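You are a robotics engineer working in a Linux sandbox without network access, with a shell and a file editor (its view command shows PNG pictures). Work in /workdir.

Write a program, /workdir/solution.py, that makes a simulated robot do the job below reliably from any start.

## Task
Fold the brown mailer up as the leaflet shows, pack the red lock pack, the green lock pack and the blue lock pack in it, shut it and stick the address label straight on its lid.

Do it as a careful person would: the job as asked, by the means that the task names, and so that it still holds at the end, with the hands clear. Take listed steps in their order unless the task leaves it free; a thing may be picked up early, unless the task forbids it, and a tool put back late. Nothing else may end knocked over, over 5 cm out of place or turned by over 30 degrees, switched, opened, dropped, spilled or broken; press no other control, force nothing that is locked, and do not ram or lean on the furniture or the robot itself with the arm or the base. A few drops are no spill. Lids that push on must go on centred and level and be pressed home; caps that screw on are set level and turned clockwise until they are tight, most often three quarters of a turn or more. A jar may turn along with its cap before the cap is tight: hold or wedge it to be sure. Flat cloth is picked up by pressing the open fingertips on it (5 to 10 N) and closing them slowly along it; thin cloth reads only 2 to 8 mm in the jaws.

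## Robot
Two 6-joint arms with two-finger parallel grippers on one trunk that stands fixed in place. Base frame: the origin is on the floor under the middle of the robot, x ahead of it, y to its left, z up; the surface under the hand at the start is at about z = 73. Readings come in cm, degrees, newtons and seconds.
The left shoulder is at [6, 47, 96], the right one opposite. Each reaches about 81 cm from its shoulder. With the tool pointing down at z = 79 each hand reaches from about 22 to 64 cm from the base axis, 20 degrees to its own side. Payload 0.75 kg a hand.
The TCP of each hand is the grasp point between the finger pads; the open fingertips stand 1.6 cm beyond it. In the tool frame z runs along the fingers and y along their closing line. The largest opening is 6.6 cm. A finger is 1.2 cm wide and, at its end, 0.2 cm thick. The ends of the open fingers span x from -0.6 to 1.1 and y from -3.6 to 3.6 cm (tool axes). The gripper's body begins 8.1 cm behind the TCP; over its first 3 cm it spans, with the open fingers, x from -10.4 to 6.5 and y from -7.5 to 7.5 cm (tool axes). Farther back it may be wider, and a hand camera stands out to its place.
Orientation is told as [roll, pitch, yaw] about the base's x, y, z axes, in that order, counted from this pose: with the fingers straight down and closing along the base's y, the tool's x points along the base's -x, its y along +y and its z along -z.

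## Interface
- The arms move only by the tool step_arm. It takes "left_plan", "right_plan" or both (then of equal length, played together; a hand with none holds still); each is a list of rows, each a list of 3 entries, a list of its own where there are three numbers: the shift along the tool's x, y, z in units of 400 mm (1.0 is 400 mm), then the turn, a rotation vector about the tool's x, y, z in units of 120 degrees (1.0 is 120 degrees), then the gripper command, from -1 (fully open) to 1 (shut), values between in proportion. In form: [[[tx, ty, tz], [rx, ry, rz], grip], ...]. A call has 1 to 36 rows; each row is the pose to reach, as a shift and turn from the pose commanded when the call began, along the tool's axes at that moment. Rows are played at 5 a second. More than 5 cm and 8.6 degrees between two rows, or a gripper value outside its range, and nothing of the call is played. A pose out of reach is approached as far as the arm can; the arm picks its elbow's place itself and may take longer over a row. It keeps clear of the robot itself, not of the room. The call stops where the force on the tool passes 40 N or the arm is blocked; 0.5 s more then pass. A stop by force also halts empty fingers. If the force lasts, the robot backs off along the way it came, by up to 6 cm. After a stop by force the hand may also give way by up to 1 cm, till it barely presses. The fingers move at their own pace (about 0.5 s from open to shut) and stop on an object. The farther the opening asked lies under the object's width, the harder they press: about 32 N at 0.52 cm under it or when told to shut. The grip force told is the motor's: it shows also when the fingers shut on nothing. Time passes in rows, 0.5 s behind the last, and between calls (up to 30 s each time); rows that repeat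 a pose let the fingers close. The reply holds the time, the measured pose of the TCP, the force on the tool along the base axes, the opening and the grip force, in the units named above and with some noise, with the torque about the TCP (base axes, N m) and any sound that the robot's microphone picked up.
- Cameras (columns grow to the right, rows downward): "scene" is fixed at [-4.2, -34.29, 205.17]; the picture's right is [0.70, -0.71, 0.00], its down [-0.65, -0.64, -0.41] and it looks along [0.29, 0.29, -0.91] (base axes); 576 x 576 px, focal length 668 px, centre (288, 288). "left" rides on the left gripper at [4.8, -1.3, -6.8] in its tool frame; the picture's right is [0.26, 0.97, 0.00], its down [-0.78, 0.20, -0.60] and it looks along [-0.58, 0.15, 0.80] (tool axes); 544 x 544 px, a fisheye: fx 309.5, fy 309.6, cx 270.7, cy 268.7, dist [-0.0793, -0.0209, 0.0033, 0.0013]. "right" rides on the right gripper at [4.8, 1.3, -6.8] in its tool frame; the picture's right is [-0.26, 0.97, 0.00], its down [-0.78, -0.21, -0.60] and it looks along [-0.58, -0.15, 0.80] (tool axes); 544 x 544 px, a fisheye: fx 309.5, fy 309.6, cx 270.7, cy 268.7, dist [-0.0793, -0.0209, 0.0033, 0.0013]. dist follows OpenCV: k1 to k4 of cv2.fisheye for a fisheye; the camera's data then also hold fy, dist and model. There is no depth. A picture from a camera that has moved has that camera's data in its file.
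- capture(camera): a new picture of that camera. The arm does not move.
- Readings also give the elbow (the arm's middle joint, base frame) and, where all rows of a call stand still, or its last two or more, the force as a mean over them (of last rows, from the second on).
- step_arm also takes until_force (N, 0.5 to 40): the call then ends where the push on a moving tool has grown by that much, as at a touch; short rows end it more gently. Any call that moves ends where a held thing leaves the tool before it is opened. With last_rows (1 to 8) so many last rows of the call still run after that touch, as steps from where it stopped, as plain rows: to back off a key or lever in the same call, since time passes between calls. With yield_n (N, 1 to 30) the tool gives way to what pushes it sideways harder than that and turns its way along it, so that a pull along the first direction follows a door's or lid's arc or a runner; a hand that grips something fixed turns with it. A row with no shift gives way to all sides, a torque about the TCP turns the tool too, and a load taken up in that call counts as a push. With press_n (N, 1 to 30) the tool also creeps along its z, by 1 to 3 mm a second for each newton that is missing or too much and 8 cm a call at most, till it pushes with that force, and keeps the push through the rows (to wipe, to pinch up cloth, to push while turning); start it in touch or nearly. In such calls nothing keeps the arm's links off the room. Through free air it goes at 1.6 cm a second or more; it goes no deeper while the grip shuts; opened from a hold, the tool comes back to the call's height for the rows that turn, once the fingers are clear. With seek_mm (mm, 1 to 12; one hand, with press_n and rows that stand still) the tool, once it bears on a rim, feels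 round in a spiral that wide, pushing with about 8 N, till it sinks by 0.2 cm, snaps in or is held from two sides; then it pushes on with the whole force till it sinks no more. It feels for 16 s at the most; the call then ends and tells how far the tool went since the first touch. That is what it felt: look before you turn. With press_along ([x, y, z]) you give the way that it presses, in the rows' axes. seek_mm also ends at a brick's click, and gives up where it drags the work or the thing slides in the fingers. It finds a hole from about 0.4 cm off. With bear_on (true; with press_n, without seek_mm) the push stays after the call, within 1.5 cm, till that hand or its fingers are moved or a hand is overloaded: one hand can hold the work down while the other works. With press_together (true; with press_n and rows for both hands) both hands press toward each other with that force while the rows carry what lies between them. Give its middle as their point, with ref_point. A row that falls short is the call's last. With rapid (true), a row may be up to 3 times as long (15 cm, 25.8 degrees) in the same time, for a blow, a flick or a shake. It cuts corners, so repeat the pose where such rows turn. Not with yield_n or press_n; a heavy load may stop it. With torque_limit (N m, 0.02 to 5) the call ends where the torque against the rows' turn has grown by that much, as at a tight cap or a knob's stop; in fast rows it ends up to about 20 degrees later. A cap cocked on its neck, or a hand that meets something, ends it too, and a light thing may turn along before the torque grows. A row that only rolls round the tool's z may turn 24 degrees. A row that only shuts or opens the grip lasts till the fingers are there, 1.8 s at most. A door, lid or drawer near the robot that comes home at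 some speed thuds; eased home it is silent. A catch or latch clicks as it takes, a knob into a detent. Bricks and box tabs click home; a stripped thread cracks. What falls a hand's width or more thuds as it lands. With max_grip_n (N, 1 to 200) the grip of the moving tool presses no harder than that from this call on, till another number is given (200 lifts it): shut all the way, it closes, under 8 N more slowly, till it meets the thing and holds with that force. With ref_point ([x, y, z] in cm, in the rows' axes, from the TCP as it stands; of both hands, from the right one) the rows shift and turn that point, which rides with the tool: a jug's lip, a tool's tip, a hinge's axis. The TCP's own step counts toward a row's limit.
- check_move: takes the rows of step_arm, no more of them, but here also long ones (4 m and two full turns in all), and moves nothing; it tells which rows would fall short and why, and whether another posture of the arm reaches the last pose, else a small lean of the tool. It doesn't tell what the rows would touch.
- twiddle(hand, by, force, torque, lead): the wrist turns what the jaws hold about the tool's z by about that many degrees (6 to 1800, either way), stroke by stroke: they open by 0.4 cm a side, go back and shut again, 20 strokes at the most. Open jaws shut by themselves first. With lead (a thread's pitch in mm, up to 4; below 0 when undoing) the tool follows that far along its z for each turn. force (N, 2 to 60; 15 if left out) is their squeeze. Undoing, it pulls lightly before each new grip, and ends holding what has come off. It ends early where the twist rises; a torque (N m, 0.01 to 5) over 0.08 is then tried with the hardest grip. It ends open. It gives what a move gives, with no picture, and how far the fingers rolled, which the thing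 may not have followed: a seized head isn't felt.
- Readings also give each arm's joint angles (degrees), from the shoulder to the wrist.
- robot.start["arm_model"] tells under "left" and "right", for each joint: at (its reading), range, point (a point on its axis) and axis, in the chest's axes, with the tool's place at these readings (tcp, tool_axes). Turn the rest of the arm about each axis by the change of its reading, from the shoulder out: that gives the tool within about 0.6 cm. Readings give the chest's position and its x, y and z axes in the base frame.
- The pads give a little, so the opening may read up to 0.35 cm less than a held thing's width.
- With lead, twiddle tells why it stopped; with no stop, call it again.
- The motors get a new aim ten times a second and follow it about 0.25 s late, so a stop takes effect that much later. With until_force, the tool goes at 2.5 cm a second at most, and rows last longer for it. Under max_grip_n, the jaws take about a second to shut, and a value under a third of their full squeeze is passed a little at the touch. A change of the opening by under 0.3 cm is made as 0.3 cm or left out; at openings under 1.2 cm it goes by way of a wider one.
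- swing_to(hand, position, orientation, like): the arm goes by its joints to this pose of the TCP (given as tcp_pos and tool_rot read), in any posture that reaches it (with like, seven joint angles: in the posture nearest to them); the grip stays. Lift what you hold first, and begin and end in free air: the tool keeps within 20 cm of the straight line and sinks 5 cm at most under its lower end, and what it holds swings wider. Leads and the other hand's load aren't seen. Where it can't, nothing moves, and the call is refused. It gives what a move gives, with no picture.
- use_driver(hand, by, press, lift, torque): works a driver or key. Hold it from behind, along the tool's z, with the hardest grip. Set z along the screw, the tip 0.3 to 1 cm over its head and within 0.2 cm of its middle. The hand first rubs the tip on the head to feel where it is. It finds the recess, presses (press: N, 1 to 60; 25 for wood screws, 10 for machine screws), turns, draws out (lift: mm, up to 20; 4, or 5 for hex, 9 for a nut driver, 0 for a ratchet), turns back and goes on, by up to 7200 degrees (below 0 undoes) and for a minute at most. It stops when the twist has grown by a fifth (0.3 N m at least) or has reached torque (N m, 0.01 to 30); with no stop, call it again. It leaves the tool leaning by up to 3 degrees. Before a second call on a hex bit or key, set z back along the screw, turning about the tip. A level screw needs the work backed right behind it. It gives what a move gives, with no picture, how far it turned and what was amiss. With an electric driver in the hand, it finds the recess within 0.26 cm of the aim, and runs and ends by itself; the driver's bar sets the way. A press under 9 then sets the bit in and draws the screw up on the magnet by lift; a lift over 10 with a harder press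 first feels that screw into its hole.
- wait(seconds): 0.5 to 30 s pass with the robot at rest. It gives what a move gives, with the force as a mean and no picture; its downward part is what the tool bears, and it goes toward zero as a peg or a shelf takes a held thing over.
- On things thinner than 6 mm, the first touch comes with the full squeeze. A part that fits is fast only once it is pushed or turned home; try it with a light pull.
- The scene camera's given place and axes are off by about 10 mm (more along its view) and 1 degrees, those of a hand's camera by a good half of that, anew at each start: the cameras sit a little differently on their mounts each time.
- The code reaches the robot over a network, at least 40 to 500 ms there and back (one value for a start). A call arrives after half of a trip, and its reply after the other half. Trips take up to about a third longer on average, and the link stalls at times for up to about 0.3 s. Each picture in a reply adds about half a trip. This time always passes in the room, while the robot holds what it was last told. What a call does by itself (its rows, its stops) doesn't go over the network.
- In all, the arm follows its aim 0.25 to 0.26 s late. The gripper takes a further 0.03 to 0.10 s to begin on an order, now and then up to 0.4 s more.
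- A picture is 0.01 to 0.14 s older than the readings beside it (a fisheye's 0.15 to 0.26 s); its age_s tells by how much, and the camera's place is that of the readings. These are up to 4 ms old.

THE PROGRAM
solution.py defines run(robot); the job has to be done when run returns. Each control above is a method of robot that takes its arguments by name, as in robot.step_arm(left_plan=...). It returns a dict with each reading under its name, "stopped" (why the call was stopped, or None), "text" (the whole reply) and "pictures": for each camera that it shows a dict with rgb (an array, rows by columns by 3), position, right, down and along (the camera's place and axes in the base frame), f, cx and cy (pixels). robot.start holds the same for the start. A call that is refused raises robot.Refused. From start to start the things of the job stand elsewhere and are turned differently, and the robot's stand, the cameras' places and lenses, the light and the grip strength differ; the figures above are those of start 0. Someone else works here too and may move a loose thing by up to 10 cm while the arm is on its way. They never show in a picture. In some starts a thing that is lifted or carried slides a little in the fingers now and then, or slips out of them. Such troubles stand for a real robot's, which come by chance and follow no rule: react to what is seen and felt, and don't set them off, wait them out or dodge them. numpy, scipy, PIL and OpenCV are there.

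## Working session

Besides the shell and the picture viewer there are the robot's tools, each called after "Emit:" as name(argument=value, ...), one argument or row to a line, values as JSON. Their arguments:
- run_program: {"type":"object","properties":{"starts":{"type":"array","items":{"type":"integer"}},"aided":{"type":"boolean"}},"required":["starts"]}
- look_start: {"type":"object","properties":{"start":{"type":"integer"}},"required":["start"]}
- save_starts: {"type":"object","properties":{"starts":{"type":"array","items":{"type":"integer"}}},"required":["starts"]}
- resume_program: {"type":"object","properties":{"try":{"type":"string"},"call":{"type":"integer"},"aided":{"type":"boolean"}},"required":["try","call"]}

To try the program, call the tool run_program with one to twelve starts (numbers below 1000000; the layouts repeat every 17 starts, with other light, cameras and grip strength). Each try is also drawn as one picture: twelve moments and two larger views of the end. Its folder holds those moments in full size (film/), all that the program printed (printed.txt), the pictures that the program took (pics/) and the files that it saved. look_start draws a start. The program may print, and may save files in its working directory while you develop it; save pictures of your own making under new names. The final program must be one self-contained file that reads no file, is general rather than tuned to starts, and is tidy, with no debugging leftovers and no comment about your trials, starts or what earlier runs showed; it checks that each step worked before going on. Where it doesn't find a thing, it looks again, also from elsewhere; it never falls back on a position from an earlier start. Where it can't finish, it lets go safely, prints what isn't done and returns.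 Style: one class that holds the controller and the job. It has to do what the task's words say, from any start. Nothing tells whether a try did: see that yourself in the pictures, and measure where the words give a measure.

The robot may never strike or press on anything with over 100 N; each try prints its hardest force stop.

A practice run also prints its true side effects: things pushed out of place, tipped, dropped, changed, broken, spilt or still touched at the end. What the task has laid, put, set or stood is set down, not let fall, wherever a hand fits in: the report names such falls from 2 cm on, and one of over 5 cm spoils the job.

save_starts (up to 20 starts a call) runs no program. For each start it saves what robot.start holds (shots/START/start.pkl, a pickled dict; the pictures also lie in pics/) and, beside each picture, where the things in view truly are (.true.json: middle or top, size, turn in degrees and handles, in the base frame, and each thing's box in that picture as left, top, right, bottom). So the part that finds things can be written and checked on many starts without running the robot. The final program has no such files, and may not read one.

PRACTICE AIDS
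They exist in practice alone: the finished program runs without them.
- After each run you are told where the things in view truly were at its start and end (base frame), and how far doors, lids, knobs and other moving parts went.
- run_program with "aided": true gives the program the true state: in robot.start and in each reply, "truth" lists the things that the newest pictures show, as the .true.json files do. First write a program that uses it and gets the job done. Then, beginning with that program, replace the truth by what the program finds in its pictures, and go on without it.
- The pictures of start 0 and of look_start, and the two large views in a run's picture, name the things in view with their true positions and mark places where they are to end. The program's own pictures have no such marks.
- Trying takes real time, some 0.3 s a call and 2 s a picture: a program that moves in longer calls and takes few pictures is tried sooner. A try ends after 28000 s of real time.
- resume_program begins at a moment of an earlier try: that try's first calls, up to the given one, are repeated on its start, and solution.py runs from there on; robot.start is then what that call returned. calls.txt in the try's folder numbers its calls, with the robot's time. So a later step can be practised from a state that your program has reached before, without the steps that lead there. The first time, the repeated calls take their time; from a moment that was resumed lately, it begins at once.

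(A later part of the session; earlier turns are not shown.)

```bash
cd /workdir; cat lib/ed.py; cat exp/e30.py exp/e31.py; for r in 058 059 060 061 062 063 064 065 066; do echo "--- $r"; grep -v "^  *!" runs/${r}_*/out.txt | cut -c1-170 | tail -14; done 2>/dev/null | head -150
```

```text
def sub(f,a,b):
    f='/workdir/src/'+f.split('/')[-1]; s=open(f).read(); assert s.count(a)==1,(f,s.count(a),a); open(f,'w').write(s.replace(a,b))
def fn(f,name,new):
    """replace a whole method"""
    import re
    f='/workdir/src/'+f.split('/')[-1]; s=open(f).read()
    m=re.search(r'(    @staticmethod\n)?    def '+name+r'\(.*?(?=\n    def |\n    @|\n    # ---|\Z)',s,re.S); assert m,name
    open(f,'w').write(s[:m.start()]+(new.strip('\n')+'\n' if new else '')+s[m.end()+(0 if new else 1):])
def script(j):
    h='left'; o='right'
    def C(y,z,lean,w,f=1,F=(0,0,0)): return j.tip(h,[-0.3,y,z],[lean,-3,180],w,f,force=F)
    j.grip(h,0.3); j.move(**{h:C(8.6,2.8,0,0.3,-1,(0,0,-8))},pace=1,touching=True,rest=2)
    j.move(**{h:C(8.5,2.8,0,1.6,-1)},pace=1,touching=True,rest=2); j.peek(o); j.true_box()
    # straddle the front wall
    def S(z,w,F=0): return j.tip(o,[-2.3,4.5,z],[15,3,-90],w,1,force=(0,0,-F))
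    j.go(**{o:[S(12,6.2),S(1.5,6.2)]})
    j.move(**{o:[S(0.3,6.2),S(0.3,6.2,12),S(0.3,3.3,12)]},pace=0.5,touching=True,rest=3); j.where(o,1); j.where(o,-1); j.peek(h)
    j.mark('held')
    j.grip(h,0.3); j.where(h,-1); j.peek(h)
    for N in (8,14,20):
        j.grip(h,1.6); j.move(**{h:C(8.3,3.6,0,1.6,-1)},pace=1,touching=True)
        j.grip(h,0,max_grip_n=N); j.peek(h)
        j.move(**{h:C(8.45,2.0,0,0,-1,(0,0,-min(2*N-8,25)))},pace=0.5,touching=True); j.where(h,-1,N); j.peek(h)
        j.move(**{h:C(8.45,2.0,0,0,-1)},pace=0.5,touching=True)
def side_path():
    """(y, z, lean, width, finger)"""
    A=[(24,5,52,6.6,-1),(24,0.75,52,6.6,-1),(17.6,0.6,52,6.6,-1)]
    B=[(9.33+8.15*cos(a),0.15+8.15*sin(a),np.interp(a,[10,90],[52,30]),6.6,-1) for a in (12,24,38,52,66,80,93)]
    C=[(8.0,7.7,30,6.6,-1),(7.4,7.2,28,6,-1),(6.9,6.9,25,4,-1)]
    D=[(6.9,6.9,5,2,-1),(4.8,6.8,-8,2,1),(4.8,6.8,-8,5.4,1)]
    E=[(5.1,5.3,-3,4.6,1),(5.9,3.5,0,3.5,1),(7.1,2.4,0,2.3,1),(8.4,2.0,0,1,1)]
    return A,B,C,D,E
def CL(j,h,y,z,lean,w,f,F=(0,0,0)): return j.tip(h,[-0.8,y,z],[lean,np.interp(lean,[0,25],[-14,-8]),0],w,f,force=F)
def straddle(j,o):
    def S(z,w,F=0): return j.tip(o,[-2.3,5,z],[19,3,-90],w,1,force=(0,0,-F))
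    j.go(**{o:[S(12,6.2),S(1.5,6.2)]})
    j.move(**{o:[S(0.3,6.2),S(0.3,6.2,14),S(0.3,3.5,14)]},pace=0.5,touching=True,rest=3); j.where(o,1)
def script(j):
    h='left'; o='right'; A,B,C,D,E=side_path()
    def run(P,each=False,pace=1):
        for Q in ([[p] for p in P] if each else [P]):
            j.move(**{h:[CL(j,h,*p) for p in Q]},pace=pace,touching=True,rest=1); j.where(h,Q[-1][-1],np.round(Q[-1][:2],1)); j.peek(h)
    if j.stage=='left ears':
        straddle(j,o)
        j.go(**{h:[CL(j,h,*p) for p in A[:2]]}); run(A[2:]); run(B[:2]); run(B[2:4]); run(B[4:]); j.mark('up')
    run(C,True); run(D,True); run(E,True)
    j.grip(h,0.3); j.where(h,1); j.peek(h); j.mark('pinched')
    j.grip(h,3); j.peek(h)
--- 058
  (5.6, 5.8, 0, 6.2, -1) l tip [-0.04  5.56  5.73] miss [ 0.25 -0.05 -0.06] F [-4.  6.  4.] w 6.19
  pic6 : Ltop 10, Linner 103, Louter 83, Lfront ear 88, Lback ear 88, front 78, Rfront ear -20, back 82, Rback ear -43, Lwing 8, Rtop 1, Rinner 24 | box 38.6 2.4 73.1 0.0
  (5.4, 5.2, 0, 4.3, -1) l tip [-0.18  5.08  5.32] miss [ 0.12 -0.28  0.11] F [-6.  8.  5.] w 4.35
  pic7 : Ltop 9, Linner 105, Louter 89, Lfront ear 103, Lback ear 89, front 79, Rfront ear -20, back 82, Rback ear -43, Rtop 1, Lwing 8, lid -31 | box 38.6 2.4 73.1 0.0 t
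  (5.9, 3.9, 0, 3.8, -1) l tip [-0.16  4.94  4.97] miss [ 0.14 -0.86  1.01] F [ 3. -6. 14.] w 3.91
  pic8 : Linner 110, Ltop 7, Louter 92, Lfront ear 106, Lback ear 105, front 81, Rfront ear -20, back 82, Rback ear -43, Rtop 1, Lwing 8, lid -31 | box 38.6 2.4 73.1 0.0 
  (6.9, 2.8, 0, 2.8, -1) l tip [-0.11  5.42  4.86] miss [ 0.16 -1.11  1.99] F [-4.  1. 26.] w 3.43
  pic9 : Linner 132, Ltop 18, Louter 90, Lfront ear 90, Lback ear 90, front 81, Rfront ear -20, back 82, Rback ear -43, Rtop 1, Lwing 8, Rinner 24 | box 38.6 2.4 73.1 0.0
  (8.4, 2.3, 0, 1, -1) l tip [-0.21  7.68  2.88] miss [ 0.07 -0.52  0.57] F [ 4. -7.  3.] w 1.36
  pic10 : Linner 125, Louter 90, Ltop 46, Lfront ear 90, Lback ear 90, front 81, Rfront ear -20, back 83, Rback ear -43, Rtop 1, Lwing 8, Rinner 24 | box 38.6 2.5 73.1 0.
   l tip [-0.24  8.21  2.76] miss [ 0.06 -0.27  0.46] F [ 2. -4.  3.] w 0.82
  pic13 shut: Linner 121, Louter 90, Ltop 58, Lfront ear 90, Lback ear 90, front 82, Rfront ear -20, back 83, Rback ear -42, Rtop 1, Lwing 8, Rinner 24 | box 38.6 2.5 73.
== pinched @271 t=621.0
end @271 t=621.0
--- 059
  -10 l tip [-0.33  8.44  2.84] miss [-0.03 -0.07 -0.16] F [-6.  9.  3.] w 1.5
  pic5 : Linner 118, Louter 90, Ltop 55, Lfront ear 90, Lback ear 90, front 82, back 83, Lwing 8, lid -32 | box 38.6 3.1 73.2 1.0 tilt 0
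  -10 l tip [-0.75 10.48  0.07] miss [-0.41  1.9  -2.49] F [ 4. -5.  6.] w 1.53
  pic6 : Louter 90, Linner 119, Lfront ear 90, Ltop 60, Lback ear 90, front 82, back 83, Lwing 8, lid -32 | box 38.5 4.8 73.1 1.0 tilt 0
  -20 l tip [-0.17  8.49  2.87] miss [ 0.12 -0.07 -0.15] F [-8. 10.  2.] w 1.97
  pic7 : Louter 90, Linner 120, Lfront ear 90, Ltop 55, Lback ear 90, front 82, back 83, Lwing 8, lid -32 | box 38.8 3.3 74.8 1.0 tilt 8
  -20 l tip [-0.69  9.83  0.1 ] miss [-0.36  1.35 -2.44] F [  5. -10.   8.] w 2.24
  pic8 : Louter 90, Linner 120, Lfront ear 90, Ltop 60, Lback ear 90, front 82, back 83, Lwing 8, lid -32 | box 38.5 3.9 73.1 2.0 tilt 0
  -30 l tip [-0.21  8.6   3.06] miss [0.08 0.05 0.04] F [-7. 12.  3.] w 2.48
  pic9 : Louter 90, Linner 119, Lfront ear 90, Ltop 59, Lback ear 90, front 82, back 83, Lwing 8, lid -32 | box 38.8 3.0 74.9 0.0 tilt 8
  -30 l tip [-0.55  9.17  0.19] miss [-0.23  0.81 -2.3 ] F [ 5. -8.  8.] w 2.96
  pic10 : Louter 90, Linner 120, Lfront ear 90, Ltop 60, Lback ear 90, front 82, back 83, Lwing 8, lid -32 | box 38.7 3.2 73.2 2.0 tilt 0
  pic11 : Louter 90, Linner 120, Lfront ear 90, Ltop 60, Lback ear 90, front 82, back 83, Lwing 8, lid -32, Rinner 24, Rfront ear -21, Router 1 | box 38.7 3.2 73.2 2.0 ti
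end @296 t=660.1
--- 060
  pic2 : Linner 121, Louter 90, Ltop 56, Lfront ear 90, Lback ear 90, Rwing 3, front 82, Rback ear -42, back 87, Lwing 8, lid -31, Rinner 24 | box 41.1 4.0 73.2 17.0 tilt
   r tip [13.03  9.31 13.18] miss [ 3.72 -3.3   1.17] F [14. -4.  3.] w 0.0
  pic3 : Linner 120, Louter 90, Ltop 56, Lfront ear 90, Rwing 20, front 82, Lwing 8, back 91, Rback ear -42, lid -23, Rinner 24, Rtop 1 | box 41.0 4.1 73.2 17.0 tilt 0
  pic4 : Linner 120, Louter 90, Ltop 57, Lfront ear 90, front 82, back 91, Lwing 8, lid -30, Rwing 6, Rfront ear -20, Rinner 24, Rback ear -42 | box 40.7 3.8 73.2 14.0 ti
== upright @285 t=648.1
   l tip [-0.41  8.89  2.93] miss [-0.11  0.36  0.14] F [-3.  2.  1.] w 0.82
  pic5 : Linner 121, Louter 90, Ltop 59, Lfront ear 90, front 82, back 91, Lwing 8, lid -31, Rwing 6, Rinner 24, Rback ear -42, Rfront ear -20, Rtop 1 | box 38.4 3.1 73.4
   l tip [-0.48  8.86  2.73] miss [-0.17  0.64  0.24] F [-8. 13. 31.] w 0.82
  pic6 : Linner 120, Louter 90, Ltop 60, Lfront ear 90, front 82, back 91, Lwing 8, lid -31, Rwing 6, Rinner 24, Rfront ear -20, Rback ear -42 | box 38.5 3.1 73.1 0.0 til
  pic7 : Linner 118, Louter 90, Ltop 52, Lfront ear 90, front 82, back 91, Lwing 8, lid -31, Rwing 6, Rinner 24, Rfront ear -20, Rtop 1, Rback ear -42 | box 38.7 2.4 73.5
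  pic8 : Linner 104, Ltop 43, Louter 88, Lfront ear 89, front 82, back 90, Lwing 8, lid -31, Rwing 6, Rinner 24, Rfront ear -20, Rback ear -42 | box 38.8 2.8 73.1 0.0 til
  pic9 : Linner 91, Ltop 39, Louter 85, Lfront ear 88, front 82, back 90, Lwing 8, lid -31, Rwing 6, Rinner 24, Rfront ear -20, Rback ear -42 | box 38.8 2.8 73.1 0.0 tilt
  pic11 : Lwing 8, Rwing 6, Linner 71, Ltop 34, Louter 51, Rinner 24, Lback ear 86, Lfront ear 80, lid -31, Rback ear -42, Rtop 1, Rfront ear -20 | box 38.7 2.6 73.1 0.0 
end @301 t=673.0
--- 061
  pic1 : Linner 119, Louter 90, Ltop 49, Lfront ear 90, front 89, Rfront ear -16, back 90, Rtop 1, Lwing 8, Rback ear -42, Rinner 24, lid -31 | box 38.4 3.8 73.1 -2.0 til
== held @293 t=666.2
   l tip [-0.06  8.75  2.8 ] miss [0.24 0.65 0.01] F [ 3. -0. -0.] w 0.82
  pic2 : Linner 122, Louter 90, Ltop 58, Lfront ear 90, Lback ear 90, front 89, Rfront ear -16, Rtop 1, back 90, Lwing 8, Rback ear -42, Rinner 24 | box 38.6 3.8 73.1 -2.
  pic3 : Ltop 51, Linner 124, Louter 90, Lfront ear 90, Lback ear 90, front 89, Rfront ear -16, Rtop 1, back 90, Lwing 8, Rback ear -42, Rinner 24 | box 38.6 3.9 73.1 -1.
  8 l tip [-0.01  8.76  1.86] miss [ 0.29  0.77 -0.13] F [-7. 12. 14.] w 0.99
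  pic4 : Linner 120, Louter 90, Lfront ear 90, Ltop 59, front 89, Rfront ear -16, Rtop 1, back 90, Lwing 8, Rback ear -42, Rinner 24, lid -31 | box 38.7 3.9 73.1 -2.0 til
  pic5 : Ltop 51, Linner 124, Louter 90, Lfront ear 90, Lback ear 90, front 89, Rfront ear -16, Rtop 1, Lwing 8, back 90, Rback ear -42, Rinner 24 | box 38.7 3.9 73.1 -2.
  14 l tip [-0.04  8.85  1.59] miss [ 0.28  0.83 -0.4 ] F [-6. 11. 23.] w 0.92
  pic6 : Louter 90, Linner 119, Lfront ear 90, Ltop 60, front 89, Rfront ear -16, Rtop 1, back 90, Lwing 8, Rback ear -42, Rinner 24, lid -31 | box 38.7 3.9 73.1 -2.0 til
  pic7 : Ltop 54, Linner 123, Louter 90, Lfront ear 90, front 89, Rfront ear -16, Rtop 1, back 90, Lwing 8, Rback ear -42, Rinner 24, lid -31 | box 39.0 3.8 73.1 -2.0 til
  20 l tip [-0.1   8.79  3.  ] miss [0. 0. 0.] F [ 2. -1. -1.] w 0.85
  pic8 : Linner 120, Louter 90, Ltop 60, Lfront ear 90, Lback ear 90, front 89, Rfront ear -16, Rtop 1, back 90, Lwing 8, Rback ear -42, Rinner 24 | box 39.0 3.8 73.1 -2.
end @316 t=696.3
--- 062
  pic9 : Linner 40, Ltop 63, front 92, Rfront ear -11, Louter 77, Lfront ear 89, Lback ear 87, Rtop 1, Lwing 8, back 82 | box 38.5 2.8 73.1 0.0 tilt 0
  [5.1 5.3] l tip [-0.76  4.79  6.38] miss [ 0.04 -0.28  1.07] F [ 2. -6.  8.] w 4.62
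  pic10 : Linner 27, Ltop 78, Lfront ear 89, Louter 78, front 92, Rfront ear -11, Lback ear 95, Rtop 1, back 82 | box 38.5 2.8 73.1 0.0 tilt 0
  [5.9 3.5] l tip [-0.86  4.48  6.48] miss [0. 0. 0.] F [-2.  2.  5.] w 3.5
  pic11 : Linner 10, Ltop 88, Louter 90, front 91, Lfront ear 90, Rfront ear -11, Lback ear 121, back 88, Rtop 1, Lwing 8 | box 38.5 2.8 73.1 0.0 tilt 0
  [7.1 2.4] l tip [-1.    4.89  3.99] miss [-0.18 -2.22  1.53] F [ 1. -9. 17.] w 2.14
  pic12 : Linner 52, Ltop 100, Louter 90, Lfront ear 90, Lback ear 90, front 91, Rfront ear -11, back 88, Rtop 1, Lwing 8, Rback ear -42 | box 38.5 2.8 73.2 0.0 tilt 0
  [8.4 2. ] l tip [-0.69  8.07  2.12] miss [ 0.12 -0.29  0.12] F [ 4. -7. -1.] w 1.05
  pic13 : Linner 50, Rfront ear -11, Lfront ear 90, Louter 89, Ltop 98, Lback ear 89, front 91, Rtop 1, back 88, Rinner 24, Rback ear -42, lid -32 | box 38.8 6.3 73.1 0.0
   l tip [-0.66  8.48  2.13] miss [ 0.14 -0.27  0.13] F [ 4. -4. -1.] w 0.27
  pic14 : Linner 46, Rfront ear -11, Lfront ear 90, Louter 89, Ltop 97, Lback ear 89, front 91, Rtop 1, back 88, Rinner 24, Rback ear -42, lid -32 | box 38.9 6.4 73.1 0.0
== pinched @277 t=626.9
  pic15 : Rfront ear -11, Linner 46, Lfront ear 90, front 91, Louter 89, Ltop 98, Lback ear 89, Rtop 1, back 87, Rinner 24, Rback ear -42, lid -32 | box 38.9 7.8 73.1 1.0
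end @279 t=628.4
--- 063
  pic2 : Linner 33, Lfront ear 88, Ltop 62, front 92, Rfront ear -11, Louter 45, Lback ear 78, Rtop 1, Lwing 8 | box 38.4 2.8 73.1 0.0 tilt 0
  [5.2 5. ] l tip [-0.61  5.48  5.72] miss [0.19 0.27 0.74] F [ 0. -2.  9.] w 6.6
  pic3 : Linner 26, Lfront ear 88, Ltop 90, Louter 38, Lback ear 76, front 92, Rfront ear -11, Rtop 1, Lwing 8 | box 38.4 2.8 73.1 0.0 tilt 0
  [5.8 3.8] l tip [-0.09  6.28  5.85] miss [0. 0. 0.] F [ 0. -1.  6.] w 4.86
  pic4 : Linner 9, Lfront ear 88, Ltop 104, Louter 45, front 92, Lback ear 92, Rfront ear -11, Rtop 1, Lwing 8 | box 38.7 2.6 73.1 -1.0 tilt 0
  [7.  2.6] l tip [0.49 6.45 5.82] miss [0. 0. 0.] F [-12.  15.  31.] w 3.64
  pic5 : Linner 13, Lfront ear 86, Ltop 104, front 90, Louter 42, Lback ear 92, Rfront ear -11, Rtop 1, Lwing 8 | box 39.1 1.9 73.1 -2.0 tilt 0
  [8.3 2. ] l tip [0.86 8.06 4.81] miss [0. 0. 0.] F [ 3. -2. -1.] w 2.01
  pic6 : Linner 19, Lfront ear 80, front 90, Lback ear 75, Louter 12, Ltop 109, Rfront ear -11, Lwing 8, back 85, Rtop 1 | box 39.4 1.0 73.1 -1.0 tilt 0
   l tip [1.11 9.08 4.81] miss [0.23 0.41 0.02] F [0. 4. 1.] w 0.82
  pic7 : Linner 16, front 90, Lfront ear 73, Lback ear 75, Ltop 107, Rfront ear -11, Lwing 8, back 85, Rback ear -42 | box 39.6 -0.1 73.1 -1.0 tilt 0
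== pinched @271 t=622.5
  pic8 : Linner 17, front 90, Lfront ear 73, Lback ear 75, Louter 2, Rfront ear -11, back 85, Lwing 8, Rback ear -42 | box 39.7 -0.3 73.1 0.0 tilt 0
end @273 t=624.0
--- 064
  [4.8 5.4] l tip [-0.62  4.86  6.61] miss [0.18 0.06 1.2 ] F [-2.  1. 15.] w 6.6
  pic4 : Linner 26, Lfront ear 88, front 92, Rfront ear -11, Ltop 91, Louter 37, Rtop 1, Lwing 8, back 83 | box 38.5 2.8 73.1 0.0 tilt 0
== over @265 t=618.3
  [5.6 3.9] l tip [-0.11  5.28  6.37] miss [0. 0. 0.] F [ 3. -4.  6.] w 4.86
  pic5 : Linner 22, Lfront ear 86, Ltop 94, front 87, Rfront ear -11, Louter 46, Rtop 1, Lwing 8, back 83 | box 38.8 2.4 73.1 -1.0 tilt 0
  [7.  2.6] l tip [0.19 6.15 6.19] miss [0. 0. 0.] F [-0. -0.  3.] w 3.64
  pic6 : Linner 24, Lfront ear 84, Ltop 92, front 87, Louter 46, Rfront ear -11, Rtop 1, Lwing 8, back 84, Rback ear -42 | box 39.0 2.1 73.1 -2.0 tilt 0
  [8.3 2. ] l tip [0.4  6.52 6.14] miss [0. 0. 0.] F [-0. -1.  0.] w 2.79
  pic7 : Linner 25, Lfront ear 84, front 87, Ltop 93, Louter 43, Rfront ear -11, Lwing 8, Rtop 1, back 84, Rback ear -42 | box 39.2 1.7 73.1 -2.0 tilt 0
   l tip [0.65 7.92 6.12] miss [0.21 0.15 0.03] F [-1.  2. -0.] w 0.27
  pic8 : front 87, Linner 22, Ltop 65, Lfront ear 73, Louter 1, Lback ear 75, back 84, Lwing 8, Rfront ear -11, lid -32, Rback ear -42 | box 39.7 -5.2 73.2 0.0 tilt 0
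== pinched @275 t=630.0
  pic9 : front 87, Linner 20, Ltop 54, Louter 14, Lfront ear 73, Lback ear 75, back 84, Lwing 8, Rfront ear -11, lid -32 | box 39.7 -5.2 73.2 0.0 tilt 0
end @277 t=631.6
--- 065
== over @265 t=620.0
  [5.3 4.8] l tip [-0.67  5.49  4.66] miss [ 0.12  0.19 -0.13] F [-5.  9.  4.] w 4.62
  pic5 : Ltop 80, Linner 41, Louter 87, Lfront ear 89, front 91, Rfront ear -11, Rtop 1, back 83, Lwing 8 | box 38.4 2.8 73.1 0.0 tilt 0
  [5.9 3.6] l tip [-0.78  5.91  3.55] miss [ 0.02  0.02 -0.04] F [-4.  7.  5.] w 3.71
  pic6 : Linner 50, Ltop 87, Louter 88, Lfront ear 90, Rfront ear -11, front 91, back 84, Rtop 1, Lwing 8 | box 38.5 2.8 73.1 1.0 tilt 0
  [7.1 2.4] l tip [-0.73  7.13  2.26] miss [ 0.08  0.   -0.14] F [ 1. -3.  5.] w 2.35
  pic7 : Linner 67, Louter 89, Lfront ear 90, Ltop 94, Rfront ear -11, front 91, back 85, Rtop 1, Lwing 8, Rback ear -42 | box 38.6 2.8 73.1 1.0 tilt 0
  [8.3 1.8] l tip [-0.68  7.6   2.22] miss [ 0.11 -0.4   0.41] F [ 1. -4. 14.] w 1.77
  pic8 : Linner 88, Louter 90, Lfront ear 90, Ltop 80, Rfront ear -11, front 91, Rtop 1, back 85, Lwing 8, Rback ear -42 | box 38.6 2.8 73.1 1.0 tilt 0
   l tip [-0.68  7.72  2.23] miss [ 0.11 -0.36  0.42] F [ 0. -3. 15.] w 1.6
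  pic9 : Linner 93, Louter 90, Lfront ear 90, Ltop 76, Rfront ear -11, front 91, Rtop 1, back 85, Lwing 8, Rback ear -42 | box 38.6 2.8 73.1 1.0 tilt 0
== pinched @277 t=631.9
  pic10 : Louter 89, Linner 88, Lfront ear 90, Ltop 80, Rfront ear -11, front 91, Rtop 1, back 85, Lwing 8 | box 38.6 2.8 73.1 1.0 tilt 0
end @279 t=633.4
--- 066
  pic0 : Louter 89, Linner 87, Lfront ear 90, Ltop 81, Rfront ear -11, front 91, Rtop 1, back 85, Rback ear -42 | box 38.6 2.8 73.1 1.0 tilt 0
   l tip [-0.97  8.61  0.84] miss [-0.16  0.2  -0.45] F [  8. -11.  -2.] w 0.82
32.6
  pic1 : Louter 90, Linner 109, Lfront ear 90, Ltop 71, Rfront ear -11, front 91, Rtop 1, back 85, Rback ear -42, Lwing 8, Rinner 24 | box 38.4 2.8 73.2 1.0 tilt 0
   l tip [-1.03  8.69  0.82] miss [-0.22  0.28 -0.47] F [ 6. -8. -9.] w 0.82
32.8
  pic2 : Louter 90, Linner 104, Lfront ear 90, Ltop 77, Rfront ear -11, front 91, Rtop 1, back 85, Rback ear -42, Lwing 8, Rinner 24 | box 38.3 2.9 73.2 1.0 tilt 0
   l tip [-1.05  8.81  0.55] miss [-0.24  0.4  -0.74] F [  7. -10. -10.] w 0.82
32.6
  pic3 : Louter 90, Linner 103, Lfront ear 90, Ltop 77, Rfront ear -11, front 91, Router 1, Rtop 1, back 85, Rback ear -42, Rinner 24, Lwing 8, lid -32 | box 38.2 3.1 73.
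  pic4 : Louter 90, Linner 102, Lfront ear 90, Ltop 77, Rfront ear -11, front 91, Router 1, Rtop 1, back 85, Rback ear -42 | box 38.2 3.0 73.1 2.0 tilt 0
  pic5 : Ltop 77, Rfront ear -11, front 91, Router 1, Linner 102, Louter 90, Lfront ear 90, Lwing 8, Rtop 1, back 85 | box 38.2 3.0 73.1 2.0 tilt 0
== rolled @294 t=651.3
end @294 t=651.3
```

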